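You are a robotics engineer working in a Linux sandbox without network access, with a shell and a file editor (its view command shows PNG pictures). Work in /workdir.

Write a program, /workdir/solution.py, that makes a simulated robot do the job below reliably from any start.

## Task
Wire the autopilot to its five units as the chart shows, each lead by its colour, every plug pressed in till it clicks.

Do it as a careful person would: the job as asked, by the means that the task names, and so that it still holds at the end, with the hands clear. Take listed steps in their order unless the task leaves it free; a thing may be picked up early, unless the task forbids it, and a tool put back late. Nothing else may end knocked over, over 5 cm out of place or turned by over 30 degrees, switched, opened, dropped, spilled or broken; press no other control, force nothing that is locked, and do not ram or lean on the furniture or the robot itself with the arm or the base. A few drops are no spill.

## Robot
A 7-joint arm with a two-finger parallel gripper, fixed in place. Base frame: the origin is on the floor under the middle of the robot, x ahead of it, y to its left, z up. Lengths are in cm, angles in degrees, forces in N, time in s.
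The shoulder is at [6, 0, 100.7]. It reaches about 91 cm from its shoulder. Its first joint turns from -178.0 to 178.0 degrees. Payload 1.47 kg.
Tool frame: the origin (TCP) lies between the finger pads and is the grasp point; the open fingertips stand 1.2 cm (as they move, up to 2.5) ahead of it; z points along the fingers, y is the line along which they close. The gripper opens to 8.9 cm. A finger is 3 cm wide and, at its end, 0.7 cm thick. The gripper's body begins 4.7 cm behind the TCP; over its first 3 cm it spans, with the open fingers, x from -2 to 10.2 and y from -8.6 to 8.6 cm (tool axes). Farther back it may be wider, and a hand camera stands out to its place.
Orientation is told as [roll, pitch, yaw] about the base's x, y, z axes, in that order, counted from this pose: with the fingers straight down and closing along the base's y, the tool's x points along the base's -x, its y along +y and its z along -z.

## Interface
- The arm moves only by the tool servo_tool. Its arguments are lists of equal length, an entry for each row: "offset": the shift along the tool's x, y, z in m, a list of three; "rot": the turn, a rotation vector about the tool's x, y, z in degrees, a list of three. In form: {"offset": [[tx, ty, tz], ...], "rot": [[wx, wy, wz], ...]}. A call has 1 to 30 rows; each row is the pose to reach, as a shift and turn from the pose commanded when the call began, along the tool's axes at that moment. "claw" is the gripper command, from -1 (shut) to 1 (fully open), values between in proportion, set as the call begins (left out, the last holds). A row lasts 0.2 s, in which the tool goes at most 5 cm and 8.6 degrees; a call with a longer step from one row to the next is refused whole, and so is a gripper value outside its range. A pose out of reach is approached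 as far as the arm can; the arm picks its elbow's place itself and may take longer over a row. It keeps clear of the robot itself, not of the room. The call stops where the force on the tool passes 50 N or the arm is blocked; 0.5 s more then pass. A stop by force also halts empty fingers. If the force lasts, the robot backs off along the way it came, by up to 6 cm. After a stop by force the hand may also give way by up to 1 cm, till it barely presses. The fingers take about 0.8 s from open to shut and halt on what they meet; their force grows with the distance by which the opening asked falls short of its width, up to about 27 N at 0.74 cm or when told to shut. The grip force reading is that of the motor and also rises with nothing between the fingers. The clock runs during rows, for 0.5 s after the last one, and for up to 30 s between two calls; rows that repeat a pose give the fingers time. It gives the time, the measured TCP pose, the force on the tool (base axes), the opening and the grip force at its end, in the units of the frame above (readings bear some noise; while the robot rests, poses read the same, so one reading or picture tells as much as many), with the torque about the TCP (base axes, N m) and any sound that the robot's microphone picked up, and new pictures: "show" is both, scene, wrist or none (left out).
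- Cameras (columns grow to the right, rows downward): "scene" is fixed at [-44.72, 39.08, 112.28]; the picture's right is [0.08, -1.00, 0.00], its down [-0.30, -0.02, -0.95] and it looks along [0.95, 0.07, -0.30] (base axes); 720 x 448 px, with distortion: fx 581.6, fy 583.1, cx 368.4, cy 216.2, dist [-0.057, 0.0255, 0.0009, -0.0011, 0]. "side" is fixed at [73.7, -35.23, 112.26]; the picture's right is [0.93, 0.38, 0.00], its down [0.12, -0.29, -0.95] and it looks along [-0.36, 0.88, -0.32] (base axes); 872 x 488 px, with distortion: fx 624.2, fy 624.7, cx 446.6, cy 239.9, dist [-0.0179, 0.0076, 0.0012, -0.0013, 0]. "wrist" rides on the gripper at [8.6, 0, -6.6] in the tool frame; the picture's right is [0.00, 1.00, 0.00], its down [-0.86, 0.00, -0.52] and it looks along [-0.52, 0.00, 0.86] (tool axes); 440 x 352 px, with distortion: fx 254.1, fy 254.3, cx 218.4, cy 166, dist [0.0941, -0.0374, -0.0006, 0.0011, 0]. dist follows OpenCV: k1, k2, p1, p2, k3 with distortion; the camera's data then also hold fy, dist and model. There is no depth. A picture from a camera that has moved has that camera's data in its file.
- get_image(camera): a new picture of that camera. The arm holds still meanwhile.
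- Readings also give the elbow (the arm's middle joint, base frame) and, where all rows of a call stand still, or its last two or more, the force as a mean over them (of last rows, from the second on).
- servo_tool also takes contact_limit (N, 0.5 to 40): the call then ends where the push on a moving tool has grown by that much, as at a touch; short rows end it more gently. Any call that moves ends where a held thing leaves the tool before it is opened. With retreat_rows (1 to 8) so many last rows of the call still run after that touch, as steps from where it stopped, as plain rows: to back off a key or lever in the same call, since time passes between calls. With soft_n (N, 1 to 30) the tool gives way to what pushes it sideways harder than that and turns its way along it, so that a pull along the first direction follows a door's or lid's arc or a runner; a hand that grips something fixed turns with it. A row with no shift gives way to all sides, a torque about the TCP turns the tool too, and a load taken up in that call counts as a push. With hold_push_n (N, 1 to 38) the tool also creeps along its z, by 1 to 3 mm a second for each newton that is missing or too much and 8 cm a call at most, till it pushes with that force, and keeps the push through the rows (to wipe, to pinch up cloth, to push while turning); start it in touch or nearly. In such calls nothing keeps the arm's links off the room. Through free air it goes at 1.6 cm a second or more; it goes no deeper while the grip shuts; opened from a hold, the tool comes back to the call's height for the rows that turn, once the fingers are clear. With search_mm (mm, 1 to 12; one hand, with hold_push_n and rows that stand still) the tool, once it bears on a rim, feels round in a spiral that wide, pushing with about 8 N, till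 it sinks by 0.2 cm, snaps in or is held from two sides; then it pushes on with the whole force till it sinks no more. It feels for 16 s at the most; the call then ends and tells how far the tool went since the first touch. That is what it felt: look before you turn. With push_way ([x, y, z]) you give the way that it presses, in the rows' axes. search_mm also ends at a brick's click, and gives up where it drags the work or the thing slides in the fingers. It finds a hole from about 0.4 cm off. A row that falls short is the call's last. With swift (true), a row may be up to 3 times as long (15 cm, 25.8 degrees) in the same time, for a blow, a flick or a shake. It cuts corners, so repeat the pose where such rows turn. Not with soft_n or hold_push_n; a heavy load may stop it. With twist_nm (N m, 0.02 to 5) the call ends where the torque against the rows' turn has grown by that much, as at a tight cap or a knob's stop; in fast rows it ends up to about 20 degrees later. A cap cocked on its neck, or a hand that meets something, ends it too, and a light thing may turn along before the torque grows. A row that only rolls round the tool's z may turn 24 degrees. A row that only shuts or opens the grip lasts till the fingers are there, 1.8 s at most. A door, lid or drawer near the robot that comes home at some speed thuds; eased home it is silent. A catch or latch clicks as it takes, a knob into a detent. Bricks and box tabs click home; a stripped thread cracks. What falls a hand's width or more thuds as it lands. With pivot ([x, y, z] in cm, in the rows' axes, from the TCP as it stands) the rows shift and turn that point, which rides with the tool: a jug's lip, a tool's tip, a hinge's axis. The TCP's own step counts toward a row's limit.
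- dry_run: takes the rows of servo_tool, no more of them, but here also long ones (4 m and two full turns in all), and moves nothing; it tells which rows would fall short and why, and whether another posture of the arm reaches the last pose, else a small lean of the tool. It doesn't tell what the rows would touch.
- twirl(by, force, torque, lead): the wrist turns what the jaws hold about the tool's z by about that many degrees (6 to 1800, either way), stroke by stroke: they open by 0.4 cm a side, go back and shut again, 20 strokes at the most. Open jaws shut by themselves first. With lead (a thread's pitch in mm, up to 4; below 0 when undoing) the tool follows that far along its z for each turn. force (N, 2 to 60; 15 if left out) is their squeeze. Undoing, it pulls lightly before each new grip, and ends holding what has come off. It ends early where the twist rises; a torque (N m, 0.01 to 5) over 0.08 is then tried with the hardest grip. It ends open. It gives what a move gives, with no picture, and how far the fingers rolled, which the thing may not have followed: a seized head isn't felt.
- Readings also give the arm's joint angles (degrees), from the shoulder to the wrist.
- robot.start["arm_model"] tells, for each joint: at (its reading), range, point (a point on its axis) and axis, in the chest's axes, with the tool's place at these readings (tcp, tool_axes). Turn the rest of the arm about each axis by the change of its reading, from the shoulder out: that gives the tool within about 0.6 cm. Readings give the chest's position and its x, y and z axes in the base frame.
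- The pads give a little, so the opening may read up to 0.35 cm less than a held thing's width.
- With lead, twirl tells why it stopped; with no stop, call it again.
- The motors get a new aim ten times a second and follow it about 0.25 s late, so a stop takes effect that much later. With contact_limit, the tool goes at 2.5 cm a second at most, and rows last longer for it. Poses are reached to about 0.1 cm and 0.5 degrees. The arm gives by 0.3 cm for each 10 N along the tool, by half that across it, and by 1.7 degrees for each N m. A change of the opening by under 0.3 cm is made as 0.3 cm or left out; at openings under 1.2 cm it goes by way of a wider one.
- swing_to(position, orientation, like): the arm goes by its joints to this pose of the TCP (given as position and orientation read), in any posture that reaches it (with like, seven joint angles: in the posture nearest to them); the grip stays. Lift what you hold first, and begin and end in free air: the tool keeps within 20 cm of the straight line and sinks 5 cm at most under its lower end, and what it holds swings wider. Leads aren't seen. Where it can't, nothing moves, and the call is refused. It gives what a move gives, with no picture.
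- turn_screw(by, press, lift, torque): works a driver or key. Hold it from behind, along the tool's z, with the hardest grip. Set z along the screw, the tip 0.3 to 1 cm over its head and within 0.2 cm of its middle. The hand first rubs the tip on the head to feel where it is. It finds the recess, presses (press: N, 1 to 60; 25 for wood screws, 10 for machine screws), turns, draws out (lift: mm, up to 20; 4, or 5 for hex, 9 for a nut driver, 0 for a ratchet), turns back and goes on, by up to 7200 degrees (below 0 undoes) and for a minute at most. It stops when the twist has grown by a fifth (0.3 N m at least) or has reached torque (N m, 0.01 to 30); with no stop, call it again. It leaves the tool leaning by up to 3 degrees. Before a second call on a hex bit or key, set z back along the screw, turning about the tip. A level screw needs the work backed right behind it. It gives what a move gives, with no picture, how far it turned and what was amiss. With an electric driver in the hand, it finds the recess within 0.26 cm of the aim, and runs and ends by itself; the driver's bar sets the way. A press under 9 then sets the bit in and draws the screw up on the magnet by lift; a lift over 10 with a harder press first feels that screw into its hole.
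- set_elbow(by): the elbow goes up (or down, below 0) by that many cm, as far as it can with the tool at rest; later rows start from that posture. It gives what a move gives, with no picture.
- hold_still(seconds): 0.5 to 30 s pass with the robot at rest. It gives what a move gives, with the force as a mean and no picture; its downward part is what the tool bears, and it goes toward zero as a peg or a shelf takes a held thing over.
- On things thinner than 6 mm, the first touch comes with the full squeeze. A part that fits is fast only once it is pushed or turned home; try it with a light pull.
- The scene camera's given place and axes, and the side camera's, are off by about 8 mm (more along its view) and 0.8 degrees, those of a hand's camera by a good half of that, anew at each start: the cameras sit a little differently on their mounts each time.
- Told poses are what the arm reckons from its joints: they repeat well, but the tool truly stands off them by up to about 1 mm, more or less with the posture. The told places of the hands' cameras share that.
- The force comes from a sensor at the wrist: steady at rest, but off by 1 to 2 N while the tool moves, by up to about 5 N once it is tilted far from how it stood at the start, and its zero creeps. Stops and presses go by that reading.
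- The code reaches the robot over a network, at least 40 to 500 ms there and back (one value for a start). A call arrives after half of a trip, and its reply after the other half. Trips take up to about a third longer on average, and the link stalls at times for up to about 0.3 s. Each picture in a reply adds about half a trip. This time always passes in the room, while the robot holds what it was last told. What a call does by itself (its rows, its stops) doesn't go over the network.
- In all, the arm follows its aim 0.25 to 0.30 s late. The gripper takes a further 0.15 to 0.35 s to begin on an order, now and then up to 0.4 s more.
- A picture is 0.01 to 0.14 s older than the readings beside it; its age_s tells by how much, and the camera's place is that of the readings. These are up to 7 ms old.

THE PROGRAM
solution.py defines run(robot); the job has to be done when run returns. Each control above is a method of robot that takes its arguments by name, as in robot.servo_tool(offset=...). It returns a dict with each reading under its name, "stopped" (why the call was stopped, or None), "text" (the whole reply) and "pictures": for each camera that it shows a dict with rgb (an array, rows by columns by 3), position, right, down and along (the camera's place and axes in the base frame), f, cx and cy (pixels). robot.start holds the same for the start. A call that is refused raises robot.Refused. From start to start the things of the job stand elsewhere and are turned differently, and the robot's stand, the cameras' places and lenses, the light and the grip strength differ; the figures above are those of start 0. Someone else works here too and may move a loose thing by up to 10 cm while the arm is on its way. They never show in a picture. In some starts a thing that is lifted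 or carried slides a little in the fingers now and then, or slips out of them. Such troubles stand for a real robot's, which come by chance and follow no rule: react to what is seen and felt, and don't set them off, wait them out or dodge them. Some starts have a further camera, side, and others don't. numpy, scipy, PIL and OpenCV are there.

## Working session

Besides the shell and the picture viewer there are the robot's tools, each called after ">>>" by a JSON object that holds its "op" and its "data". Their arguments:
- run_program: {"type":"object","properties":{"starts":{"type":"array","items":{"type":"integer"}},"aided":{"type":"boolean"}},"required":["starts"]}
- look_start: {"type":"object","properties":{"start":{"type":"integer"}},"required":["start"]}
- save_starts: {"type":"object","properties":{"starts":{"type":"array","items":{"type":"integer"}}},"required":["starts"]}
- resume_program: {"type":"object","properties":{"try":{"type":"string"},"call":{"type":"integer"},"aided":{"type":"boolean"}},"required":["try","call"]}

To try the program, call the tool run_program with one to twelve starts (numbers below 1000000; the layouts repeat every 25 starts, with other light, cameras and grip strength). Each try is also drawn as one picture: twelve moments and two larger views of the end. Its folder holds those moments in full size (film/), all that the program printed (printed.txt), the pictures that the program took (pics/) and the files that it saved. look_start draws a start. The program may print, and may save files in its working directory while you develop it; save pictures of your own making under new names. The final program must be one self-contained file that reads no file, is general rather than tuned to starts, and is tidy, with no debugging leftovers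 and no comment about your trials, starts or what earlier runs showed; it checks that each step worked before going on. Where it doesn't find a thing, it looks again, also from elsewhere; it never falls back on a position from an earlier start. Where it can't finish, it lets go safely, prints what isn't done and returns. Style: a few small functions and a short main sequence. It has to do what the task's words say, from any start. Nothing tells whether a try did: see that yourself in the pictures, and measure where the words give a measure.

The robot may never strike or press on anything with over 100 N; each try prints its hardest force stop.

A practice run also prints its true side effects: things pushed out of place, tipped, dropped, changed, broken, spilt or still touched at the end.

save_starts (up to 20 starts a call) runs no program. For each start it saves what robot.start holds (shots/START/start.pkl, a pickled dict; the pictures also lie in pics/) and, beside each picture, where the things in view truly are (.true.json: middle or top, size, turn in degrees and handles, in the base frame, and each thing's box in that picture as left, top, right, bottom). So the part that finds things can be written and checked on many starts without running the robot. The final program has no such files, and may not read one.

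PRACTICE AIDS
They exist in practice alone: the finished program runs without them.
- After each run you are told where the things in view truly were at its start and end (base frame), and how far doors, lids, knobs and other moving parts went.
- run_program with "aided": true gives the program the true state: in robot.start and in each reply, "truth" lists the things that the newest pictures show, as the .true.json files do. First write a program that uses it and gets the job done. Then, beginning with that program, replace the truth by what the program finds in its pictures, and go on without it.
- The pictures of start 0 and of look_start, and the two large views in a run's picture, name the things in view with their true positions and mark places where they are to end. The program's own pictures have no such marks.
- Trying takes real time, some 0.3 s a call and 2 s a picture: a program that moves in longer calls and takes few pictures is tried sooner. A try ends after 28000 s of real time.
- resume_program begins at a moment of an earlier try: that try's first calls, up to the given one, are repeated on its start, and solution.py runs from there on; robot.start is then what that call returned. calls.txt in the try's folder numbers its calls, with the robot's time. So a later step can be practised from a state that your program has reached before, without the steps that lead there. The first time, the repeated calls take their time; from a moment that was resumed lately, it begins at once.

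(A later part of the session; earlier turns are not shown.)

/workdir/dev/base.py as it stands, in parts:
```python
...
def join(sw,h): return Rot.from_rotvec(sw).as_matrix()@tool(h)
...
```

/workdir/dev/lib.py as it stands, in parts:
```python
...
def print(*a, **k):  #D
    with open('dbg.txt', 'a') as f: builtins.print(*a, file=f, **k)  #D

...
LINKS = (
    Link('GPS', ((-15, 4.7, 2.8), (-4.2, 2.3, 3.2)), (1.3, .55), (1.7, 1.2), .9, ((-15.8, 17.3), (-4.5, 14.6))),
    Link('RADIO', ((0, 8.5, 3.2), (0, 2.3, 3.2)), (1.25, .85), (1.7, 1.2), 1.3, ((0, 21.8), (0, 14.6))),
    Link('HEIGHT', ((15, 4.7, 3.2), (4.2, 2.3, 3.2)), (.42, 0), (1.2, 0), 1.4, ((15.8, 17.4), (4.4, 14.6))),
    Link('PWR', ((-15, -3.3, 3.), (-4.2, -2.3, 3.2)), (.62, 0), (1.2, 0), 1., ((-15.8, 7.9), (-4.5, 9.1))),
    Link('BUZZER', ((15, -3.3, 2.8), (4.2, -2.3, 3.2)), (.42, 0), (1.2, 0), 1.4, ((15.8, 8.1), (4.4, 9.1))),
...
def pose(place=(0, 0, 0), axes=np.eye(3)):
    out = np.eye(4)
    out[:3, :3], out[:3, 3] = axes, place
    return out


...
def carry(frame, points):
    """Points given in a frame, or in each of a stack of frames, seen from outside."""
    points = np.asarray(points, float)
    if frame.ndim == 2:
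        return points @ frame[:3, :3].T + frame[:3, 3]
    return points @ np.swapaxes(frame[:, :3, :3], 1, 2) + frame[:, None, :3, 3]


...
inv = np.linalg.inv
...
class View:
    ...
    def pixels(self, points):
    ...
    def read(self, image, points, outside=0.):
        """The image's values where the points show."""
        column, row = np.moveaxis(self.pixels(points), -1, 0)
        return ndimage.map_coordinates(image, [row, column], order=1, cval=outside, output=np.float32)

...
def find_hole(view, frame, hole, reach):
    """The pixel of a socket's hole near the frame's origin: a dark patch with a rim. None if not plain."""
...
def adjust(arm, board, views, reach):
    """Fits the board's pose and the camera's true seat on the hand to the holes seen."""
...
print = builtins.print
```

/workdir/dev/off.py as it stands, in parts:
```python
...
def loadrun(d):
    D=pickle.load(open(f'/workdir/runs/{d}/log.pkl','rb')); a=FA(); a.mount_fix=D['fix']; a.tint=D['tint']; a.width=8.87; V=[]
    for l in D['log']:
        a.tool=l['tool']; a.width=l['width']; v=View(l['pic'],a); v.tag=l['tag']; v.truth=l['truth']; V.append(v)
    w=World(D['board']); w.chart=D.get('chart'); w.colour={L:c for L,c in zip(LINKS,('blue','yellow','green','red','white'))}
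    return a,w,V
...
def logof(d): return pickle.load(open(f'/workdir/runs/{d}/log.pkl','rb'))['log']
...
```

```bash
cd /workdir && cat src/a_base.py src/d_arm.py; cat dev/t52.py dev/t55.py dev/off.py dev/t31.py
```

```text
"""Wires the autopilot to its five units: looks, picks up each plug and presses it in till it clicks.

Lengths are in cm and angles in degrees. Poses are 4 x 4 matrices in the base frame.
The board's frame lies on the table under the autopilot, x to the right, y away from the robot.
A plug's frame lies in its front face, z along the pin, y along the wide side.
"""
from collections import namedtuple
from contextlib import suppress
from functools import cached_property
from itertools import product

import cv2
import numpy as np
from scipy import ndimage
from scipy.optimize import least_squares, linear_sum_assignment
from scipy.spatial import cKDTree
from scipy.spatial.transform import Rotation
from scipy.special import ndtr
import pickle, time  #D
np.set_printoptions(precision=2, suppress=True, linewidth=200)  #D
LOG = []  #D
import builtins  #D
def print(*a, **k):  #D
    with open('dbg.txt', 'a') as f: builtins.print(*a, file=f, **k)  #D

# ---------------------------------------------------------------- the parts

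# sockets: the unit's and the autopilot's; hole and body: width, and thickness or 0 if round;
# line: the ends of the lead's line on the chart.
Link = namedtuple('Link', 'name sockets hole body pin line')
LINKS = (
    Link('GPS', ((-15, 4.7, 2.8), (-4.2, 2.3, 3.2)), (1.3, .55), (1.7, 1.2), .9, ((-15.8, 17.3), (-4.5, 14.6))),
    Link('RADIO', ((0, 8.5, 3.2), (0, 2.3, 3.2)), (1.25, .85), (1.7, 1.2), 1.3, ((0, 21.8), (0, 14.6))),
    Link('HEIGHT', ((15, 4.7, 3.2), (4.2, 2.3, 3.2)), (.42, 0), (1.2, 0), 1.4, ((15.8, 17.4), (4.4, 14.6))),
    Link('PWR', ((-15, -3.3, 3.), (-4.2, -2.3, 3.2)), (.62, 0), (1.2, 0), 1., ((-15.8, 7.9), (-4.5, 9.1))),
    Link('BUZZER', ((15, -3.3, 2.8), (4.2, -2.3, 3.2)), (.42, 0), (1.2, 0), 1.4, ((15.8, 8.1), (4.4, 9.1))),
)
# The plate, the autopilot and the units: x from, x to, y from, y to, height.
CASES = ((-19.2, 19.2, -7, 11.8, .6), (-6.3, 6.3, -4.5, 4.6, 3.2), (-3.7, 3.7, 6.2, 10, 3.2),
         (-17.8, -12.2, 1.4, 7.2, 2.8), (12.2, 17.8, 1.9, 6.8, 3.2),
         (-17.8, -12.2, -5.8, -1.2, 3.), (12.2, 17.8, -5.8, -1.4, 2.8))
PALE_CASE = CASES[3]
BODY, RELIEF = 2.6, .9
CHART_WIDTH, CHART_HEIGHT, CHART_LEAN = 42, 30.5, 18
BENCH_HEIGHT = 73
WALL = 37  # how far behind the autopilot the bench ends
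REGION = 22  # half the width of what one survey takes in
FACE_CLEAR = .3  # how far the pads stay behind a plug's face
APPROACH, HOVER = 4, .9  # the last straight way to a plug, and of a pin to its socket
SEATED, ASKEW = .19, 9.5  # a plug that shows higher than this over its socket, or leans more, is not home
RELEASE = 1.3  # how far the jaws open to let go
DRAG = .25  # the share by which a plug that is set down gets drawn in by its cord
TETHER = 20  # how much of a lead's cord may be drawn out
ARCH = 11.5  # how far a cord may stand off its seated plugs, on average
STANDING = -.75  # a plug whose pin points down more steeply than this stands
LEVEL = np.array([2000, .3, 3, .3, 2000, 2000])  # how firmly a fit holds a level plug's shifts and turns
# Shares of red, green and blue, with the plate's beige taken as grey.
CHROMA = {'red': (.57, .21, .22), 'yellow': (.448, .404, .148), 'green': (.21, .475, .315),
          'blue': (.17, .275, .555), 'white': (.31, .325, .365), 'paper orange': (.43, .335, .235)}
COLOURS = ('red', 'yellow', 'green', 'blue', 'white')
UP, NEARLY_UP = np.array([0, 0, 1.]), np.array([1e-6, 0, 1])


class Trouble(Exception):
    """A step did not work."""


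class OutOfReach(Trouble):
    """A plug cannot be found, or the hand cannot get at it."""


# ---------------------------------------------------------------- poses

def unit(v):
    return v / np.linalg.norm(v, axis=-1, keepdims=True)


def norm(v):
    return np.linalg.norm(v, axis=-1)


def heading(angle):
    return np.array([np.cos(np.radians(angle)), np.sin(np.radians(angle)), 0])


def pose(place=(0, 0, 0), axes=np.eye(3)):
    out = np.eye(4)
    out[:3, :3], out[:3, 3] = axes, place
    return out


def turn(x=0, y=0, z=0):
    return pose(axes=Rotation.from_rotvec([x, y, z], degrees=True).as_matrix())


def aimed(place, z, x):
    """The pose at place with this z axis and its x axis as near to x as can be."""
    z = unit(np.asarray(z, float))
    y = unit(np.cross(z, x))
    return pose(place, np.c_[np.cross(y, z), y, z])


def raised(frame, height):
    return pose(UP * height) @ frame


def carry(frame, points):
    """Points given in a frame, or in each of a stack of frames, seen from outside."""
    points = np.asarray(points, float)
    if frame.ndim == 2:
        return points @ frame[:3, :3].T + frame[:3, 3]
    return points @ np.swapaxes(frame[:, :3, :3], 1, 2) + frame[:, None, :3, 3]


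def grid(*axes):
    return np.stack(np.meshgrid(*axes, indexing='ij'), -1).reshape(-1, len(axes)).astype(float)


inv = np.linalg.inv


# ---------------------------------------------------------------- moving

class Arm:
    """The robot's controls in terms of poses, with its last readings."""

    def __init__(self, robot):
        self.robot, self.random = robot, np.random.default_rng(0)
        self.mount_fix, self.tint = np.eye(4), np.ones(3)
        self.grip = self.way = None
        self.note(robot.start)

    def note(self, reply, aim=None):
        if 'passed its limit' in str(reply['stopped']): print('   FORCE', str(reply['stopped'])[38:52], reply['clock'], carry(inv(DBG[0].board), reply['position']).round() if DBG else '')  #D
        if reply.get('heard') and 'snap' not in str(reply['heard']): print('   HEARD', reply['heard'], reply['clock'])  #D
        self.reply, self.joints, self.width = reply, np.array(reply['joint angles'], float), reply['width']
        self.tool = pose(reply['position'], Rotation.from_euler('xyz', reply['orientation'], True).as_matrix()) @ DOWN
        lost = aim is None or reply['stopped'] or norm(aim[:3, 3] - self.tool[:3, 3]) > .7
        self.aim = self.tool if lost else aim
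        return reply

    def servo(self, tools, **options):
        rows = inv(self.aim) @ np.array(tools)
        return self.note(self.robot.servo_tool(
            offset=(rows[:, :3, 3] / 100).tolist(),
            rot=Rotation.from_matrix(rows[:, :3, :3]).as_rotvec(degrees=True).tolist(), **options), tools[-1])

    def slide(self, tool, **options):
        """A short straight move; tells whether it got there."""
        return not self.servo(between(self.aim, tool) + [tool], **options)['stopped']

    def settle(self, tool):
        """A short move, with what it fell short by made good."""
        self.slide(tool)
        self.aim = self.tool
        self.slide(tool)

    def ease_off(self):
        """Lets a downward push drop to a light touch; tells whether a click was heard."""
        reply = self.servo([self.aim] * 5, hold_push_n=3, push_way=(-self.aim[2, :3]).tolist())
        self.aim = self.tool
        return 'snap' in str(reply.get('heard'))

    def jaws(self, width):
        self.servo([self.aim] * 6, claw=float(2 * width / WIDE - 1))

    def wait(self, seconds):
        self.note(self.robot.hold_still(seconds=seconds), self.aim)

    def swing(self, posture):
        """A move by the joints; tells whether the robot took the order."""
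        tool = forward(posture)[0][0]
        angles = Rotation.from_matrix((tool @ DOWN)[:3, :3]).as_euler('xyz', True).tolist()
        try:
            reply = self.robot.swing_to(position=tool[:3, 3].tolist(), orientation=angles, like=posture.tolist())
        except self.robot.Refused:
            print('   refused', self.joints.round(), posture.round())  #D
            return False
        if self.note(reply, tool)['stopped']:
            raise Trouble('the arm was stopped: ' + str(reply['stopped']))
        return True

    def follow(self, postures):
        """Goes through a run of postures in as few swings as keep the hand on its way; where none does, by feel."""
        while len(postures):
            run, count = np.vstack([self.joints, postures[:12]]), 1
            while count + 1 < len(run) and straying(run[:count + 2]) < 1.2:
                count += 1
            if straying(run[:count + 1]) > 2.5 or not self.swing(run[count]):
                print('   BYFEEL', count, straying(run[:count + 1]).round(1))  #D
                if self.servo(through([self.aim, *forward(postures[:count])[0]]), contact_limit=12)['stopped']:
                    raise Trouble('the arm was stopped')
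            postures = postures[count:]

    def travel(self, world, goal, floor=16):
        """Goes to a posture high over everything, by way of another if the direct way is not clear."""
        for attempt in range(400):
            way = np.linspace(self.joints, goal, 24)
            if attempt:
                via = (self.joints + goal) / 2 + self.random.normal(0, min(5 + attempt / 4, 50), 7) / JOINT_WEIGHT / 2
                via = np.clip(via, LOW + 8, HIGH - 8)
                way = np.vstack([np.linspace(self.joints, via, 13), np.linspace(via, goal, 12)[1:]])
            ends = world.height(forward(way[[0, -1]])[0][:, :3, 3]).min()
            if not world.lofty(way[2:-2], min(floor, ends - 4.5)).all():
                continue
            room = world.loop_room(way)
            if (room < np.repeat(room[[0, -1]], 12).clip(max=0) * np.linspace(-1, 1, 24) ** 4 - attempt / 60).any():
                continue
            if strain(way).max() > strain(way[[0, -1]]).max() + 15 + attempt / 8:
                continue
            corners = way[[0, 12, -1] if attempt else [0, -1]]
            if all(self.swing(posture) for first, last in zip(corners, corners[1:])
                   for posture in np.linspace(first, last, int(abs((last - first) * JOINT_WEIGHT).max() / 45) + 2)[1:]):
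                return
        raise Trouble('no free way for the arm')

    def look(self):
        """A picture from the hand's camera, once the arm is at rest."""
        self.wait(.5)
        reply = self.robot.get_image(camera='wrist')
        LOG.append(dict(pic=reply['pictures']['wrist'], tool=self.tool, width=self.width, truth=reply.get('truth'), tag=TAG[0]))  #D
        return View(reply['pictures']['wrist'], self)

    def look_at(self, world, target, side, slant, distance, floor=17):
        """A picture of the target from this side and this far off the plumb line, or None if out of reach."""
        back = heading(side) * np.sin(np.radians(slant)) + UP * np.cos(np.radians(slant))
        camera = aimed(target + distance * back, -back, heading(side + 90))
        options = np.vstack([inverse(camera @ turn(z=roll) @ inv(MOUNT))[::2] for roll in range(0, 360, 20)])
        if not len(options):
            return None
        cost = strain(options) + norm((options - self.joints) * JOINT_WEIGHT) / 30
        options = options[np.argsort(cost)[:(cost < 15).sum()]]
        with suppress(Trouble):
            for some in np.array_split(options, len(options) // 40 + 1):
                if len(some) and (clear := world.lofty(some, floor) & (world.loop_room(some) > 0)).any():
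                    self.travel(world, some[clear][0])
                    return self.look()
        return None
TAG = ['']  #D
from off import *
import sys
ims=[]
for arg in sys.argv[1:]:
    d,li,end=arg.split(':'); L=LINKS[int(li)]; end=int(end)
    a,w,V=loadrun(d); vs=[v for v in V if v.tag=='inspect'][-10:]
    home=w.home(L,end); near=[v for v in showing(vs,w,L,end) if norm(v.camera[:3,3]-home[:3,3])<36]
    row=[]
    for v in near[:8]:
        u=v.pixels(home[:3,3]+UP).astype(int); h=27
        im=cv2.resize(np.pad(v.rgb,((h,h),(h,h),(0,0)))[u[1]:u[1]+2*h,u[0]:u[0]+2*h],None,fx=4,fy=4,interpolation=cv2.INTER_CUBIC)
        p=(v.pixels(home[:3,3])-u+h+.5)*4; cv2.circle(im,tuple(p.astype(int)),1,(0,255,255),-1)
        row.append(im)
    while len(row)<8: row.append(np.zeros_like(row[0]))
    ims+=row
mont(ims,8)
from off import *
import os,sys
from multiprocessing import Pool
def one(d):
    a,w,V=loadrun(d); out=[]
    if d<'047': a.tint=plate_colour(w.board,[v for v in V if v.tag==''][1:-1])
    sets=[];cur=[]
    for v in V:
        if v.tag=='inspect': cur.append(v)
        elif cur: sets.append(cur); cur=[]
    if cur: sets.append(cur)
    for n,vs in enumerate(sets):
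        for li,L in enumerate(LINKS):
            for end in (0,1):
                home=w.home(L,end); s=home[:3,3]+UP*(BODY-L.pin)/2
                T=sorted([t for v in vs for t in v.truth if t['name']==w.colour[L]+' plug'],key=lambda t:norm(t['centre']-s))
                if not T or norm(T[0]['centre']-s)>1.3: continue
                near=[v for v in showing(vs,w,L,end) if norm(v.camera[:3,3]-home[:3,3])<36]
                o=Outline(near,w.colour[L],L,home[:3,3]+UP*BODY/2)
                if len(o.windows)<2: continue
                p=o.fit(home,np.array([.3,.3,.3,.3,.3,3])); m=carry(p,-UP*BODY/2)-carry(home,-UP*BODY/2)
                lifts=np.arange(-.2,1,.02); e=ndimage.gaussian_filter1d(np.mean([foot_edges(v,L,home,lifts) for v in near],0),2)
                out.append((d,n,li,end,T[0]['centre'][2]-s[2],T[0]['tilt'],np.degrees(np.arccos(min(1,-p[2,2]))),m[2],norm(m[:2]),o.match(p),o.match(home),lifts[e.argmax()],len(o.windows)))
    return out
R=[os.path.basename(d) for d in sorted(glob.glob('/workdir/runs/04[568]_*'))]
with Pool(4) as p: out=sum(p.map(one,R),[])
pickle.dump(out,open('t55.pkl','wb'))
A=np.array([o[2:] for o in out])
for li in range(5):
  for end in (0,1):
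    B=A[(A[:,0]==li)&(A[:,1]==end)&(A[:,2]<.13)&(A[:,3]<5)]
    f=lambda k:np.percentile(B[:,k],[3,50,97,100]).round(2)
    print('bygrw'[li],end,len(B),'tilt',f(4).round(),'lift',f(5),'side',f(6),'match',f(7),'foot',f(9))
for o in out:
    if o[4]>=.13 or o[5]>=5: print(o[0],o[1],'bygrw'[o[2]],o[3],np.array(o[4:]).round(2))
from lib import *
import glob
class FA: pass
def loadrun(d):
    D=pickle.load(open(f'/workdir/runs/{d}/log.pkl','rb')); a=FA(); a.mount_fix=D['fix']; a.tint=D['tint']; a.width=8.87; V=[]
    for l in D['log']:
        a.tool=l['tool']; a.width=l['width']; v=View(l['pic'],a); v.tag=l['tag']; v.truth=l['truth']; V.append(v)
    w=World(D['board']); w.chart=D.get('chart'); w.colour={L:c for L,c in zip(LINKS,('blue','yellow','green','red','white'))}
    return a,w,V
def mont(ims,nc,fn='/workdir/dev/v.png'):
    ims=[np.ascontiguousarray(i) for i in ims]
    while len(ims)%nc: ims.append(np.zeros_like(ims[0]))
    cv2.imwrite(fn,np.vstack([np.hstack(ims[i:i+nc]) for i in range(0,len(ims),nc)])[...,::-1])
R14=[f'014_start{s}' for s in (101,103,105,108,110,111,113,115,116,119,121,124)]
RGB={'blue':(40,80,255),'yellow':(220,190,0),'green':(0,170,60),'red':(230,30,30),'white':(120,120,120)}
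def draw(w,k=9,extra=()):
    top=np.full((int(42*k),int(100*k),3),255,np.uint8); side=np.full((int(22*k),int(100*k),3),255,np.uint8)
    T=lambda p:(int((p[0]+50)*k),int((28-p[1])*k)); S=lambda p:(int((p[0]+50)*k),int((21-p[2])*k))
    for x0,x1,y0,y1,h in CASES: cv2.rectangle(top,T((x0,y0)),T((x1,y1)),(0,0,0)); cv2.rectangle(side,S((x0,0,0)),S((x1,0,h)),(0,0,0))
    c=carry(inv(w.board)@w.chart,[(-21,0,0),(21,0,0)]); cv2.line(top,T(c[0]),T(c[1]),(0,0,0),2)
    for L in LINKS:
        for p in carry(inv(w.board),w.leads[L]): cv2.circle(top,T(p),1,RGB[w.colour[L]],-1); cv2.circle(side,S(p),1,RGB[w.colour[L]],-1)
        for pl in w.loose[L]:
            a,b=carry(inv(w.board)@pl,[(0,0,-2.6),(0,0,1)]); cv2.arrowedLine(top,T(a),T(b),(255,0,255),1); cv2.arrowedLine(side,S(a),S(b),(255,0,255),1)
    for p in extra: p=carry(inv(w.board),p); cv2.circle(top,T(p),2,(0,200,200),-1); cv2.circle(side,S(p),2,(0,200,200),-1)
    return np.vstack([top,side])
def restore(w,s):
    w.seated={(LINKS[i],e) for i,e in s['seated']}; w.leads={L:np.float64(p) for L,p in zip(LINKS,s['leads'])}; w.loose={L:list(p) for L,p in zip(LINKS,s['loose'])}
def logof(d): return pickle.load(open(f'/workdir/runs/{d}/log.pkl','rb'))['log']
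def tiles(vs,L,colour,plugs,mid,half=35,k=4):
    ims=[]
    for v in vs:
        u=v.pixels(mid).astype(int).clip(0,(439,351))
        for src in (v.rgb,np.repeat(v.mask(colour)[...,None]*255,3,2).astype(np.uint8)):
            im=cv2.resize(np.pad(src,((half,half),(half,half),(0,0)))[u[1]:u[1]+2*half,u[0]:u[0]+2*half],None,fx=k,fy=k,interpolation=cv2.INTER_CUBIC)
            for P,c in zip(plugs,((255,0,255),(0,255,255),(255,128,0))):
                for part in plug_parts(L,L.body[0]):
                    h=cv2.convexHull(np.float32((v.pixels(carry(P,part))-u+half+.5)*k)); cv2.polylines(im,[h.astype(np.int32)],True,c,1)
            ims.append(im)
    return ims
def world_at(s):
    w=World(s['board']); w.chart=s['chart']; w.colour=dict(zip(LINKS,('blue','yellow','green','red','white'))); restore(w,s['state']); return w,LINKS[s['li']]
import sys; sys.path.insert(0,'/workdir/dev')
from off import *
import os
for d in sorted(glob.glob('/workdir/runs/03[01]_*')+glob.glob('/workdir/runs/04*')):
    d=os.path.basename(d)
    if sys.argv[1:] and d[:3] not in sys.argv[1:]: continue
    try: D=pickle.load(open(f'/workdir/runs/{d}/log.pkl','rb'))
    except Exception: continue
    w=World(D['board']); out=[]
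    for L,colour in zip(LINKS,('blue','yellow','green','red','white')):
        for end in (0,1):
            s=w.socket(L,end); seq=[]
            for i,l in enumerate(D['log']):
                if l.get('tag') not in ('locate','done'): continue
                T=[t for t in l.get('truth') or [] if t['name']==colour+' plug' and norm(np.array(t['centre'])-s-UP*.8)<1.2 and t['tilt']<30]
                if T:
                    r=np.array(T[0]['centre'])-s-UP*(BODY-L.pin)/2
                    k=(round(r[2],1), T[0]['tilt']//6*6)
                    if not seq or seq[-1][1]!=k: seq.append((i,k))
            if any(k[0]>.15 or k[1] for i,k in seq): out.append(f"{colour[0]}{end}:"+','.join(f'{i}:{k[0]}/{k[1]}' for i,k in seq))
    print(d,*out)
```

```bash
cd /workdir && grep -n -E "LIFTED|lifts|board|UNPLUG|FORCE|HEARD" runs/052_start314/dbg.txt | head -40; cd dev && python3 t31.py 052; python3 t52.py 052_start314:0:0 052_start314:0:1 052_start314:3:0 052_start314:3:1
```

```text
1:board 8 0.19 [129.59 119.61  99.72] [38.45 27.13 73.06]
91:   HEARD pop 1277.1
122:  LIFTED 10 b0 5/0.42 b1 6/0.38 g0 5/-0.06 g1 7/0.36 r0 5/0.52 r1 7/0.36 w0 5/0.04 w1 7/0.24 y0 6/-0.20 y1 10/0.26 ['r1', 'w1', 'b0', 'g1', 'y1']
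123:  UNPLUG yellow 1
128:   HEARD pop 1958.5
132:  UNPLUG blue 0
137:   HEARD pop 2064.8
142:  UNPLUG green 1
147:   HEARD pop 2189.2
151:  UNPLUG red 1
156:   HEARD pop 2295.4
161:  UNPLUG white 1
166:   HEARD pop 2401.9
171:  LIFTED 10 b0 5/0.28 b1 6/0.36 g0 5/-0.06 g1 7/0.16 r0 5/0.56 r1 6/0.36 w0 5/0.06 w1 7/0.14 y0 6/-0.14 y1 10/0.20 ['r1', 'b0', 'y1']
172:  UNPLUG yellow 1
177:   HEARD pop 2601.8
182:  UNPLUG blue 0
187:   HEARD pop 2699.8
191:  UNPLUG red 1
196:   HEARD pop 2812.9
226:  LIFTED 10 b0 5/0.28 b1 6/0.36 g0 5/-0.02 g1 7/0.20 r0 5/0.40 r1 6/0.38 w0 5/0.04 w1 7/0.06 y0 6/-0.14 y1 10/0.10 ['r1', 'b0', 'g1']
227:  UNPLUG blue 0
232:   HEARD pop 3491.1
236:  UNPLUG green 1
245:  UNPLUG green 0
249:   HEARD pop 3959.6
250:   HEARD thud 3961.7
257:   HEARD thud 4029.5
266:   HEARD thud 4172.7
273:   HEARD thud 4231.0
278:   HEARD pop 4449.0
279:   FORCE  at 55 N (the  4450.7 [21. -2.  8.]
280:   HEARD pop 4450.7
295:  UNPLUG red 1
300:   HEARD pop 4719.7
331:  UNPLUG white 1
335:   HEARD pop 5272.6
365:  LIFTED 10 b0 5/0.22 b1 6/0.34 r0 5/0.30 r1 7/0.36 w0 5/0.44 w1 7/0.08 y0 6/-0.12 y1 10/0.16 ['r1', 'b0', 'w0']
```

View /workdir/dev/v.png

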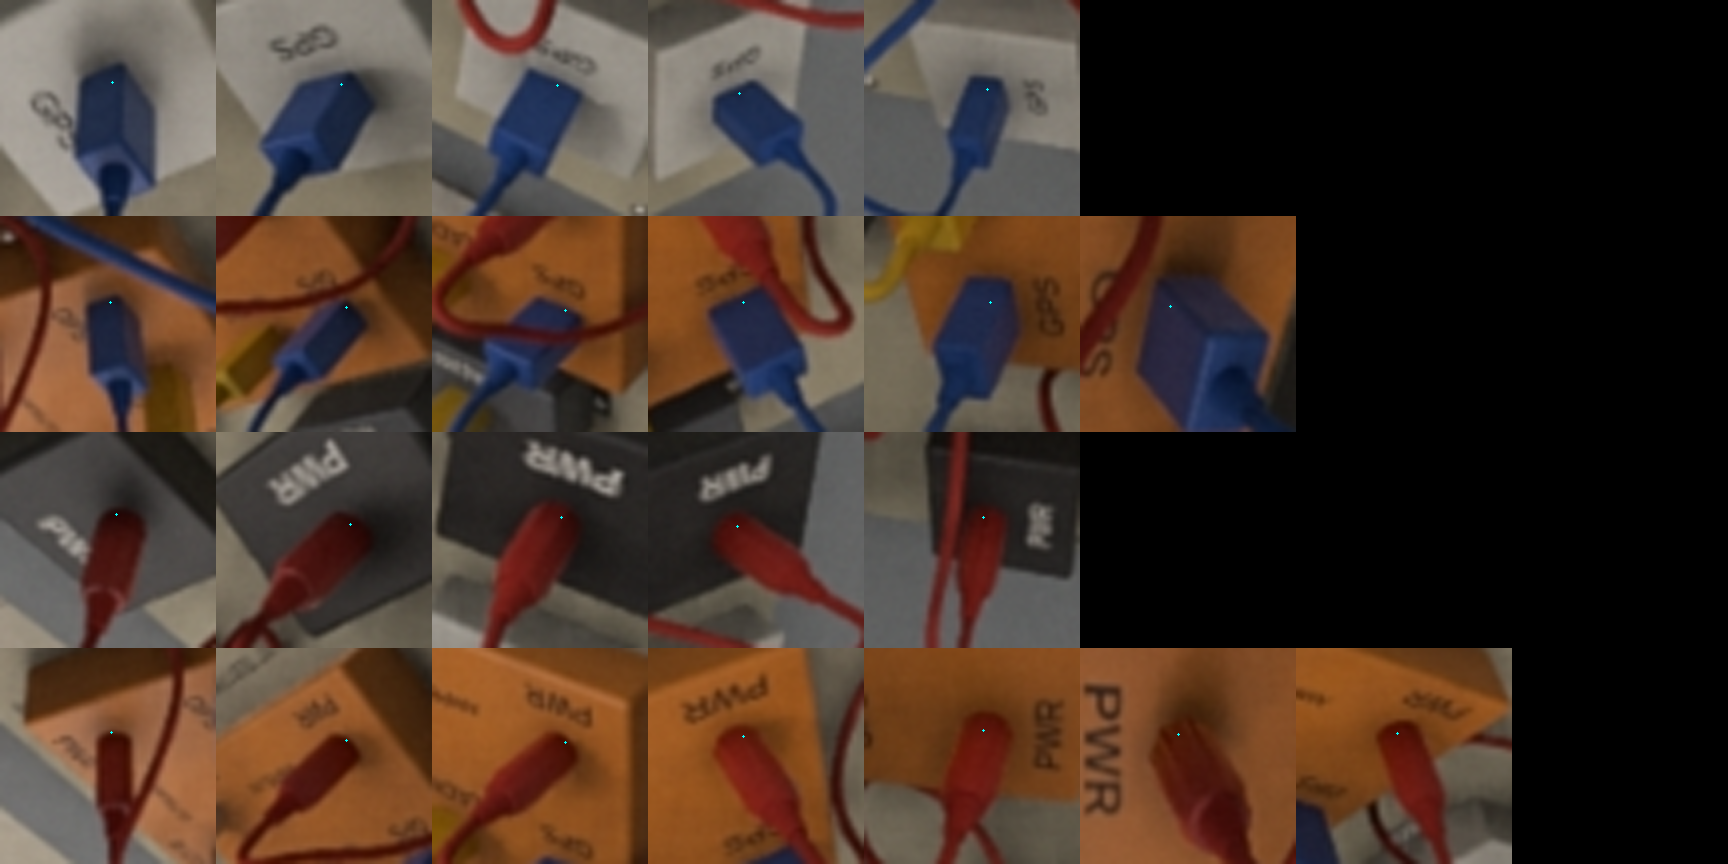

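```bash
cd /workdir/dev && cat > t56.py <<'E'
from off import *
import sys
for d in sys.argv[1:]:
    a,w,V=loadrun(d)
    print(d,w.board[:3,3],np.degrees(np.arctan2(w.board[1,0],w.board[0,0])).round(2),a.mount_fix[:3,3],Rotation.from_matrix(a.mount_fix[:3,:3]).as_rotvec(degrees=True))
    last={}
    for i,v in enumerate(V):
        for t in v.truth or []:
            if 'plug' in t['name'] or 'lead' in t['name'] or 'cord' in t['name']: continue
            k=(tuple(t.get('centre',t.get('top',()))),t.get('turn'))
            if last.get(t['name'])!=k: last[t['name']]=k; print(i,v.tag,t['name'],k)
E
python3 t56.py 052_start314 | head -50; sed -n 1,122p ../runs/052_start314/dbg.txt | cut -c1-170
```

```text
052_start314 [38.45 27.13 73.06] -44.94 [-0.07  0.28 -0.2 ] [-0.37 -0.09 -0.27]
0  wiring chart ((55.2, 41.4, 87.5), None)
74 locate cross screwdriver ((-24.4, 74.6, 74.5), None)
133 grip wiring chart ((56.3, 40.6, 87.5), None)
board 8 0.19 [129.59 119.61  99.72] [38.45 27.13 73.06]
yellow 0 plan c24 g2 a23A b-1 w1.2 at[-28  12] y-7 dip0 roll0 rest[-2  0] y48 move none t 106.9 n 18
   ready 0.81 0.85 [-0.   -0.06 -0.87] true[-0.31  0.06  0.68] tilt 90 vs 90
   jammed 1.68
   jammed 1.73
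   jammed 1.73
   jammed 1.73
   grip 1.73 [ 0.02  0.   -0.07] true[-0.31 -0.08  0.68] tilt 90 vs 90
   then none
   put c6 g2 a23A b-1 w1.7 at[-29  12] y-8 dip0 roll0 rest[-27  23] y72
yellow 0 plan c32 g11 a35A b-1 w1.7 at[-26  22] y53 dip2 roll0 rest[ 0 -1] y35 move none t 223.2 n 24
   ready 0.9 0.83 [-0.   -0.16 -0.53] true[-0.36 -0.07  0.52] tilt 85 vs 88
   grip 1.73 [-0.05 -0.03  0.01] true[-0.36 -0.1   0.52] tilt 85 vs 88
   then c32 g11 a35A b-1 w1.7 at[-27  22] y52 dip2 roll0 rest[ 0 -1] y105
   hover 1.73 true[-0.32  0.08  0.72] tilt 2 vs 0
   felt [0.63 0.5 ]
   press 22 True [-0.16 -0.2  -1.24] 0.07
yellow 1 plan c10 g6 a28A b1 w1.2 at[-1  3] y-127 dip0 roll0 move none t 360.1 n 31
   ready 0.7 0.89 [-0.    0.08 -0.63] true[-0.31  0.16  0.79] tilt 90 vs 90
   grip 1.73 [-0.03 -0.07  0.01] true[-0.31  0.07  0.07] tilt 90 vs 90
   then c32 g6 a28A b1 w1.7 at[-1  3] y-127 dip0 roll0
   wind 83.0 [-50.  -0.] 12.0
   refused [-20.  27.  64. 161.   9. -56. -28.] [-26.  36.  63. 170.   4. -68. -35.]
   BYFEEL 3 0.4
   hover 1.73 true[-0.28 -0.09  0.19] tilt 1 vs 0
   felt [ 0.1  -0.02]
   press 22 False [-0.21 -0.11 -0.27] -0.91
   felt [ 0.1  -0.02 -0.02 -0.02 -0.02  0.06 -0.03 -0.35]
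   press 22 True [-0.18 -0.22 -1.07] 0.18
blue 0 plan c16 g7 a43A b1 w1.7 at[-26   6] y-5 dip-1 roll4 rest[-31  14] y78 move none t 503.8 n 38
   ready 0.76 0.69 [-0.    0.08 -1.26] true[-0.66  0.    1.1 ] tilt 90 vs 91
  TROUBLE the plug is not where it was seen t 526.7
GPS: the plug is not where it was seen
blue 0 plan c17 g4 a28A b1 w1.7 at[-26   6] y-5 dip1 roll3 rest[-31  14] y134 move none t 569.1 n 43
   ready 0.93 0.86 [-0.   -0.14 -0.52] true[-0.35  0.05  0.31] tilt 90 vs 89
   grip 1.68 [-0.04 -0.   -0.09] true[-0.34  0.08  0.31] tilt 90 vs 89
   then c17 g4 a28A b1 w1.7 at[-26   6] y-5 dip1 roll3 rest[-31  14] y52
   hover 1.73 true[-0.24 -0.02  0.42] tilt 2 vs 0
   felt [0.39 0.22]
   press 22 True [-0.19 -0.18 -0.87] 0.14
blue 1 plan c26 g12 a50B b-1 w1.7 at[-33  14] y170 dip0 roll-0 move none t 694.6 n 50
   ready 0.96 0.96 [0.   0.05 0.14] true[-0.06 -0.    0.24] tilt 90 vs 90
   grip 1.68 [-0.01 -0.04  0.01] true[-0.06  0.02  0.24] tilt 90 vs 90
   then c27 g12 a50B b-1 w1.7 at[-33  14] y170 dip0 roll-0
   wind 77.0 [ 21. -77.] 19.0
   hover 1.73 true[ 0.06 -0.    0.33] tilt 1 vs 0
   felt [0.3  0.09]
   press 22 True [-0.08 -0.05 -0.79] 0.1
green 0 plan c5 g0 a14A b-1 w1.2 at[24  7] y-167 dip-0 roll-0 rest[31  5] y84 move none t 810.6 n 57
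   ready 0.94 0.92 [0.   0.06 0.12] true[-0.06  0.25  0.1 ] tilt 90 vs 90
   grip 1.2 [-0.05  0.04 -0.04] true[-0.07  0.14  0.14] tilt 90 vs 90
   then c5 g0 a14A b-1 w1.2 at[24  7] y-165 dip-0 roll-0 rest[31  5] y143
   hover 1.15 true[-0.03  0.06  0.14] tilt 2 vs 0
   felt [ 0.09 -0.73]
   press 22 True [-0.05 -0.06 -0.71] 0.13
green 1 plan c11 g2 a19A b1 w1.2 at[29  6] y-22 dip0 roll0 move none t 933.5 n 64
   ready 0.9 0.76 [ 0.   -0.2  -0.13] true[-0.06  0.   -0.01] tilt 87 vs 90
   grip 1.12 [ 0.   -0.02  0.01] true[-0.07 -0.11  0.03] tilt 88 vs 90
   then c11 g2 a19A b1 w1.2 at[29  6] y-23 dip0 roll0
   wind 107.0 [-40. 107.] 15.0
   hover 1.12 true[-0.07 -0.17  0.07] tilt 2 vs 0
   felt [ 0.04 -0.07]
   press 22 True [-0.03 -0.01 -1.39] 0.1
red 0 plan c7 g0 a14A b1 w1.2 at[-23  -4] y-4 dip0 roll0 rest[-31   6] y-151 move none t 1041.7 n 71
   ready 0.89 0.92 [ 0.   -0.06 -0.22] true[-0.06  0.04 -0.22] tilt 90 vs 90
   grip 1.15 [ 0.03 -0.01 -0.06] true[-0.06  0.09 -0.14] tilt 90 vs 90
   then c6 g0 a14A b1 w1.2 at[-23  -4] y-4 dip0 roll0 rest[-31   6] y168
   hover 1.15 true[ 0.02 -0.01 -0.06] tilt 2 vs 0
   felt [-0.21 -0.53]
   press 22 True [-0.02  0.1  -0.8 ] 0.12
red 1 plan c10 g0 a35A b-1 w1.2 at[-24   4] y169 dip25 roll-0 move none t 1159.7 n 78
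   ready 0.86 0.81 [-0.   -0.15 -0.27] true[-0.12  0.18  0.47] tilt 66 vs 65
   grip 1.2 [ 0.    0.04 -0.02] true[-0.13  0.07  0.45] tilt 67 vs 65
   then c9 g0 a35A b-1 w1.2 at[-24   4] y169 dip25 roll-0
   wind 119.0 [ 38. -50.] 14.0
   hover 1.2 true[-0.16 -0.07  0.5 ] tilt 2 vs 0
   felt [ 0.36 -0.  ]
   press 22 False [-0.07  0.18 -0.16] -0.48
   felt [ 0.36 -0.   -0.   -0.   -0.    0.24  0.02]
   press 22 False [-0.07  0.11 -0.21] -0.57
   felt [ 0.36 -0.   -0.   -0.   -0.    0.24  0.02]
   failed true[ 0.11 -0.03  0.33] tilt 11 vs 2
  TROUBLE the plug did not click t 1253.6
PWR: the plug did not click
   put c5 g0 a35A b-1 w1.2 at[-24   4] y169 dip25 roll-0 rest[-31   6] y150
   wind 82.0 [-50.   0.] 16.0
   refused [ -44.   41.   48.  147. -104.  -28.    4.] [-22.  32.  54. 150. -72. -19. -88.]
   BYFEEL 12 1.0
   refused [ -32.   46.   64.  141. -116.   -5.  -48.] [-19.  31.  53. 149. -72. -18. -92.]
   BYFEEL 1 1.6
   HEARD pop 1277.1
  HOLE r0 1
red 1 plan c9 g0 a14A b1 w1.2 at[-23   4] y-39 dip0 roll0 move none t 1317.4 n 86
   ready 0.87 0.89 [ 0.    0.05 -0.11] true[-0.06  0.14 -0.01] tilt 90 vs 90
   grip 1.12 [ 0.02 -0.04 -0.  ] true[-0.06  0.   -0.09] tilt 90 vs 90
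   then c9 g0 a14A b1 w1.2 at[-24   4] y-38 dip0 roll0
   wind 177.0 [-177.  -35.] 20.0
   hover 1.12 true[-0.08 -0.05  0.06] tilt 1 vs 0
   felt [ 0.   -0.33]
   press 22 True [ 0.03 -0.1  -0.8 ] 0.13
white 0 plan c5 g0 a14A b-1 w1.2 at[24 -3] y-174 dip0 roll-0 rest[31  6] y119 move none t 1425.7 n 93
   ready 0.93 0.92 [0.   0.17 0.07] true[-0.06  0.19  0.04] tilt 90 vs 90
   grip 1.15 [-0.04 -0.03 -0.03] true[-0.06 -0.06 -0.01] tilt 90 vs 90
   then c5 g0 a14A b-1 w1.2 at[24 -3] y-175 dip0 roll-0 rest[31  6] y75
   hover 1.12 true[-0.06 -0.08  0.16] tilt 1 vs 0
   felt [ 0.05 -0.81]
   press 22 True [-0.06 -0.06 -0.67] 0.13
white 1 plan none move c2 g0 a0B b1 w1.2 at[29  5] y-1 dip0 roll0 rest[31  6] y30 t 1544.5 n 100
   ready 0.94 0.94 [-0.   -0.07 -0.21] true[-0.06 -0.21  0.15] tilt 90 vs 90
   grip 1.12 [-0.02  0.01  0.05] true[-0.06 -0.07  0.15] tilt 90 vs 90
   put c2 g0 a0B b1 w1.2 at[29  5] y-1 dip0 roll0 rest[31  6] y30
   wind 39.0 [-39.  -0.] 16.0
white 1 plan c17 g6 a14A b0 w1.2 at[32  6] y6 dip-2 roll0 move none t 1630.0 n 106
   ready 0.83 0.69 [-0.   -0.24 -0.47] true[-0.52 -0.06  0.39] tilt 90 vs 92
   grip 1.12 [ 0.05 -0.02  0.01] true[-0.52 -0.01  0.32] tilt 90 vs 92
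   then c16 g6 a14A b0 w1.2 at[31  6] y7 dip-2 roll0
   wind 125.0 [-28. 125.] 17.0
   hover 1.12 true[-0.48  0.04  0.48] tilt 0 vs 0
   felt [ 0.44  0.46  0.44  0.44  0.45  0.44  0.44  0.43  0.43  0.45  0.44  0.46  0.44  0.45  0.44  0.41 -0.44]
   press 22 True [-0.05 -0.15 -0.71] 0.2
  HOLE r0 1
  LIFTED 10 b0 5/0.42 b1 6/0.38 g0 5/-0.06 g1 7/0.36 r0 5/0.52 r1 7/0.36 w0 5/0.04 w1 7/0.24 y0 6/-0.20 y1 10/0.26 ['r1', 'w1', 'b0', 'g1', 'y1']
```

```bash
cd /workdir/dev && cat > t57.py <<'E'
from off import *
import sys
d=sys.argv[1]; a,w,V=loadrun(d)
for i,v in enumerate(V[:int(sys.argv[2])]):
    R=[]
    for L in LINKS:
        for s in L.sockets:
            p=carry(w.board,s)
            if v.read(v.free,p[None])[0]<.99: continue
            h=find_hole(v,w.board@pose(s),L.hole,.8)
            if h is not None: R.append(h-v.pixels(p))
    c=inv(w.board)@v.camera
    if len(R)>1: print(i,v.tag,len(R),np.median(R,0),np.std(R,0),'cam',c[:3,3].round(),'along',c[:3,2],'down z',c[2,1].round(2),'age',logof(d)[i]['pic'].get('age_s') if i<3 else '')
E
python3 t57.py 052_start314 60; python3 - <<'E'
import sys; sys.path.insert(0,'/workdir/dev')
from off import *
for d in ('052_start314','052_start306','052_start311'):
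    p=logof(d)[1]['pic']; print({k:v for k,v in p.items() if k!='rgb'})
E
```

```text
0  9 [1.31 1.75] [0.15 0.14] cam [-4. 14. 47.] along [-0.   -0.23 -0.97] down z 0.23 age 0.118
1  10 [ 0.06 -0.22] [0.06 0.18] cam [ 0. -3. 31.] along [-0.01  0.14 -0.99] down z 0.03 age 0.135
2  9 [-0.22 -0.01] [0.14 0.17] cam [  0. -12.  21.] along [ 0.    0.58 -0.82] down z 0.58 age 0.111
3  9 [ 0.24 -0.13] [0.22 0.11] cam [-20.  -3.  21.] along [ 0.46  0.17 -0.87] down z -0.38 age 
4  6 [-0.19  0.13] [0.03 0.13] cam [-9. -3. 23.] along [-0.06  0.17 -0.98] down z 0.09 age 
5  8 [ 0.33 -0.13] [0.16 0.13] cam [ 7. -2. 21.] along [-0.57  0.1  -0.82] down z 0.55 age 
6  8 [ 0.28 -0.13] [0.16 0.09] cam [20. -3. 21.] along [-0.47  0.18 -0.86] down z 0.48 age 
7  6 [-0.14  0.24] [0.07 0.1 ] cam [ 9. -3. 23.] along [ 0.06  0.17 -0.98] down z 0.03 age 
8  7 [-0.65  0.3 ] [0.11 0.12] cam [-6. -2. 21.] along [ 0.56  0.1  -0.83] down z -0.56 age 
9  4 [-0.94  0.05] [0.18 0.12] cam [  2. -11.  35.] along [-0.    0.82 -0.57] down z 0.77 age 
11 first 8 [0.89 1.36] [0.17 0.13] cam [44.  6. 31.] along [-0.5  -0.06 -0.86] down z 0.47 age 
12 first 3 [1.81 1.36] [0.26 0.14] cam [26. 20. 31.] along [ 0.06 -0.5  -0.86] down z 0.48 age 
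13 first 2 [-1.39  3.17] [0.25 0.14] cam [12.  2. 31.] along [ 0.5   0.07 -0.86] down z 0.48 age 
14 first 7 [-1.62  1.96] [0.14 0.16] cam [-31. -12.  31.] along [ 0.1   0.5  -0.86] down z 0.39 age 
15 first 2 [-1.62  2.22] [0.12 0.07] cam [-12.   1.  31.] along [-0.48  0.1  -0.87] down z -0.24 age 
16 first 3 [1.42 2.87] [0.1  0.38] cam [-24.  20.  31.] along [-0.09 -0.49 -0.86] down z 0.25 age 
17 first 4 [0.63 2.73] [0.09 0.13] cam [-44.   7.  31.] along [ 0.5  -0.1  -0.86] down z 0.51 age 
23 locate 3 [0.39 2.86] [0.21 0.16] cam [-43.  24.  31.] along [ 0.5  -0.05 -0.86] down z 0.47 age 
27 locate 8 [-0.99 -0.17] [0.11 0.08] cam [  2. -17.  31.] along [-0.06  0.5  -0.86] down z 0.39 age 
28 locate 9 [1.6  0.68] [0.25 0.25] cam [16.  1. 31.] along [-0.5  -0.05 -0.86] down z 0.47 age 
29 locate 8 [1.74 1.42] [0.6  0.31] cam [-2. 16. 31.] along [ 0.05 -0.5  -0.86] down z 0.47 age 
30 locate 6 [-0.29  3.18] [0.35 0.98] cam [-16.  -2.  31.] along [ 0.5   0.05 -0.86] down z 0.51 age 
31 ready 5 [2.93 0.69] [0.55 0.27] cam [ 8. 15. 12.] along [-0.52 -0.69 -0.51] down z 0.86 age 
32 grip 3 [3.8  1.28] [0.7  0.41] cam [ 7. 13.  8.] along [-0.52 -0.69 -0.51] down z 0.86 age 
33 hover 2 [-1.18  1.16] [0.06 0.09] cam [-0. -2. 19.] along [-0.    0.51 -0.86] down z -0.51 age 
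34 done 8 [-0.72  2.88] [0.22 0.61] cam [ -6. -10.  31.] along [ 0.2   0.46 -0.87] down z 0.09 age 
35 done 8 [1.35 2.27] [0.1  0.26] cam [15. -1. 31.] along [-0.46  0.19 -0.87] down z -0.08 age 
36 done 8 [1.61 0.98] [0.13 0.29] cam [ 7. 20. 31.] along [-0.2  -0.46 -0.86] down z 0.51 age 
37 done 7 [0.68 2.66] [0.68 0.54] cam [-15.  12.  31.] along [ 0.46 -0.21 -0.86] down z 0.51 age 
39 locate 4 [-1.77  1.56] [0.09 0.1 ] cam [-24. -10.  31.] along [-0.04  0.5  -0.86] down z 0.51 age 
40 locate 2 [-1.05  2.87] [0.02 0.11] cam [-9.  7. 31.] along [-0.49 -0.05 -0.87] down z -0.46 age 
41 locate 2 [1.56 2.23] [0.05 0.03] cam [-27.  22.  31.] along [ 0.04 -0.5  -0.86] down z 0.47 age 
42 locate 4 [-0.05  2.96] [0.08 0.13] cam [-42.   5.  31.] along [ 0.51  0.05 -0.86] down z 0.51 age 
48 locate 2 [1.42 2.58] [0.16 0.12] cam [-34.  23.  34.] along [ 0.08 -0.27 -0.96] down z 0.26 age 
52 hover 3 [0.17 3.37] [0.25 0.27] cam [ -4. -11.   8.] along [ 0.    0.95 -0.32] down z 0.95 age 
53 done 4 [-1.66  1.62] [0.28 0.24] cam [-12. -13.  31.] along [ 0.08  0.5  -0.86] down z 0.48 age 
54 done 2 [0.18 2.82] [0.12 0.  ] cam [ 7.  1. 31.] along [-0.49  0.07 -0.87] down z -0.25 age 
55 done 3 [1.43 2.09] [0.15 0.33] cam [-7. 20. 31.] along [-0.08 -0.5  -0.86] down z 0.47 age 
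56 done 3 [0.27 2.74] [0.37 0.16] cam [-26.   6.  31.] along [ 0.5  -0.08 -0.86] down z 0.51 age 
59 hover 3 [-0.71  2.03] [0.39 0.24] cam [20. -0. 18.] along [-0.5   0.49 -0.71] down z -0.7 age 
{'position': array([ 36.26,  24.47, 103.74]), 'right': array([-0.81, -0.57, -0.14]), 'down': array([-0.58,  0.81,  0.02]), 'along': array([ 0.1 ,  0.1 , -0.99]), 'f': 254.1, 'cx': 218.4, 'cy': 166.0, 'fy': 254.3, 'dist': array([ 0.09, -0.04, -0.  ,  0.  ,  0.  ]), 'model': 'radial', 'age_s': 0.135}
{'position': array([ 39.26,  35.01, 103.76]), 'right': array([-0.56, -0.81, -0.14]), 'down': array([-0.82,  0.57, -0.02]), 'along': array([ 0.1 ,  0.1 , -0.99]), 'f': 254.1, 'cx': 218.4, 'cy': 166.0, 'fy': 254.3, 'dist': array([ 0.09, -0.04, -0.  ,  0.  ,  0.  ]), 'model': 'radial', 'age_s': 0.044}
{'position': array([ 42.88,  32.02, 103.74]), 'right': array([0.81, 0.57, 0.13]), 'down': array([ 0.57, -0.82, -0.02]), 'along': array([ 0.1 ,  0.09, -0.99]), 'f': 254.1, 'cx': 218.4, 'cy': 166.0, 'fy': 254.3, 'dist': array([ 0.09, -0.04, -0.  ,  0.  ,  0.  ]), 'model': 'radial', 'age_s': 0.019}
```

```bash
cd /workdir/dev && cat > t58.py <<'E'
from off import *
import sys,os
from multiprocessing import Pool
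def rv(m): return np.r_[m[:3,3],Rotation.from_matrix(m[:3,:3]).as_rotvec(degrees=True)]
def one(d):
    a,w,V=loadrun(d); b0=w.board; f0=rv(a.mount_fix)
    vs=[v for v in V if v.tag in ('','first','locate','done')][:45]
    b=b0
    for reach in (.8,.3): b,e=adjust(a,b,vs,reach)
    return f"{d} {f0} -> {rv(a.mount_fix)} board {rv(inv(b0)@b)[[0,1,2,5]]} z {b[2,3]:.2f} e {e:.2f}"
R=[os.path.basename(d) for d in sorted(glob.glob('/workdir/runs/052_*')+glob.glob('/workdir/runs/048_*'))]
with Pool(4) as p: print('\n'.join(p.map(one,R)))
E
time python3 t58.py
```

```text
048_start229 [0.42 0.43 0.18 0.2  0.1  0.07] -> [0.39 0.46 0.14 0.26 0.12 0.04] board [-0.   -0.03  0.02  0.01] z 73.04 e 0.11
048_start241 [ 0.49 -0.71  0.57  0.02 -0.17  0.05] -> [ 0.5  -0.71  0.57  0.03 -0.18  0.06] board [ 0.   -0.01  0.01  0.01] z 73.01 e 0.08
048_start246 [ 0.31 -0.05  0.28 -0.06 -0.01 -0.1 ] -> [ 0.28 -0.05  0.29  0.08  0.02 -0.07] board [ 0.06 -0.01 -0.02 -0.05] z 73.06 e 0.18
048_start250 [ 0.14  0.11  1.19 -0.18 -0.08 -0.01] -> [ 0.15  0.08  1.19 -0.29 -0.1  -0.02] board [-0.01  0.   -0.    0.  ] z 73.05 e 0.10
048_start252 [-0.42  0.37 -0.23 -0.05  0.14 -0.33] -> [-0.45  0.38 -0.21 -0.07  0.18 -0.38] board [-0.02  0.03 -0.02  0.06] z 72.98 e 0.13
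048_start255 [ 0.06 -0.04 -0.16 -0.27  0.69 -0.36] -> [ 0.01 -0.05 -0.14 -0.32  0.75 -0.39] board [-0.    0.03 -0.03  0.04] z 73.05 e 0.11
048_start258 [ 0.15  0.45  0.3  -0.2   0.33  0.06] -> [ 0.13  0.46  0.31 -0.18  0.37  0.05] board [-0.    0.   -0.    0.01] z 73.03 e 0.07
048_start267 [-0.13  0.05  0.35  0.05  0.05 -0.45] -> [-0.18  0.09  0.33  0.06  0.24 -0.49] board [-0.05 -0.02  0.02  0.06] z 73.06 e 0.18
048_start268 [ 0.18 -0.29 -0.54  0.01  0.03 -0.59] -> [ 0.16 -0.29 -0.54  0.    0.06 -0.62] board [-0.01  0.   -0.    0.02] z 73.05 e 0.10
048_start269 [-0.21  0.15 -0.32 -0.04 -0.26  0.36] -> [-0.16  0.15 -0.32  0.01 -0.37  0.34] board [ 0.02 -0.01  0.01 -0.02] z 73.01 e 0.12
048_start272 [ 0.46 -0.06 -0.31 -0.21 -0.4  -0.32] -> [ 0.4  -0.07 -0.29 -0.28 -0.25 -0.29] board [-0.02  0.01 -0.01  0.02] z 73.07 e 0.14
048_start273 [ 0.45 -0.01 -0.06 -0.25 -0.1  -0.03] -> [ 0.45  0.02 -0.06 -0.15 -0.12 -0.06] board [0.02 0.   0.01 0.02] z 73.04 e 0.11
052_start304 [ 0.25  0.14  1.03  0.32 -0.39 -0.51] -> [ 0.19  0.14  1.01  0.27 -0.25 -0.5 ] board [-0.02  0.    0.01  0.  ] z 73.06 e 0.15
052_start306 [-0.25  0.23 -0.8   0.32  0.03 -0.31] -> [-0.25  0.18 -0.8   0.24  0.04 -0.27] board [-0.   -0.01 -0.   -0.04] z 73.01 e 0.11
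052_start311 [ 0.18  0.05 -0.31 -0.19  0.16  0.08] -> [ 0.22  0.09 -0.31 -0.23  0.08  0.08] board [ 0.07 -0.    0.    0.01] z 72.94 e 0.22
052_start313 [-0.15  0.14 -0.13 -0.31  0.05 -0.09] -> [-0.17  0.13 -0.13 -0.36  0.1  -0.15] board [-0.    0.   -0.    0.04] z 73.04 e 0.11
052_start314 [-0.07  0.28 -0.2  -0.37 -0.09 -0.27] -> [-0.03  0.26 -0.18 -0.07 -0.19 -0.13] board [ 0.15 -0.06 -0.02 -0.15] z 73.04 e 0.37
052_start319 [ 0.18  0.17  0.65  0.26 -0.08 -0.36] -> [ 0.15  0.16  0.65  0.25 -0.03 -0.37] board [ 0.01  0.01 -0.    0.  ] z 73.04 e 0.10
real	0m50.800s
user	1m29.495s
sys	0m2.135s
```

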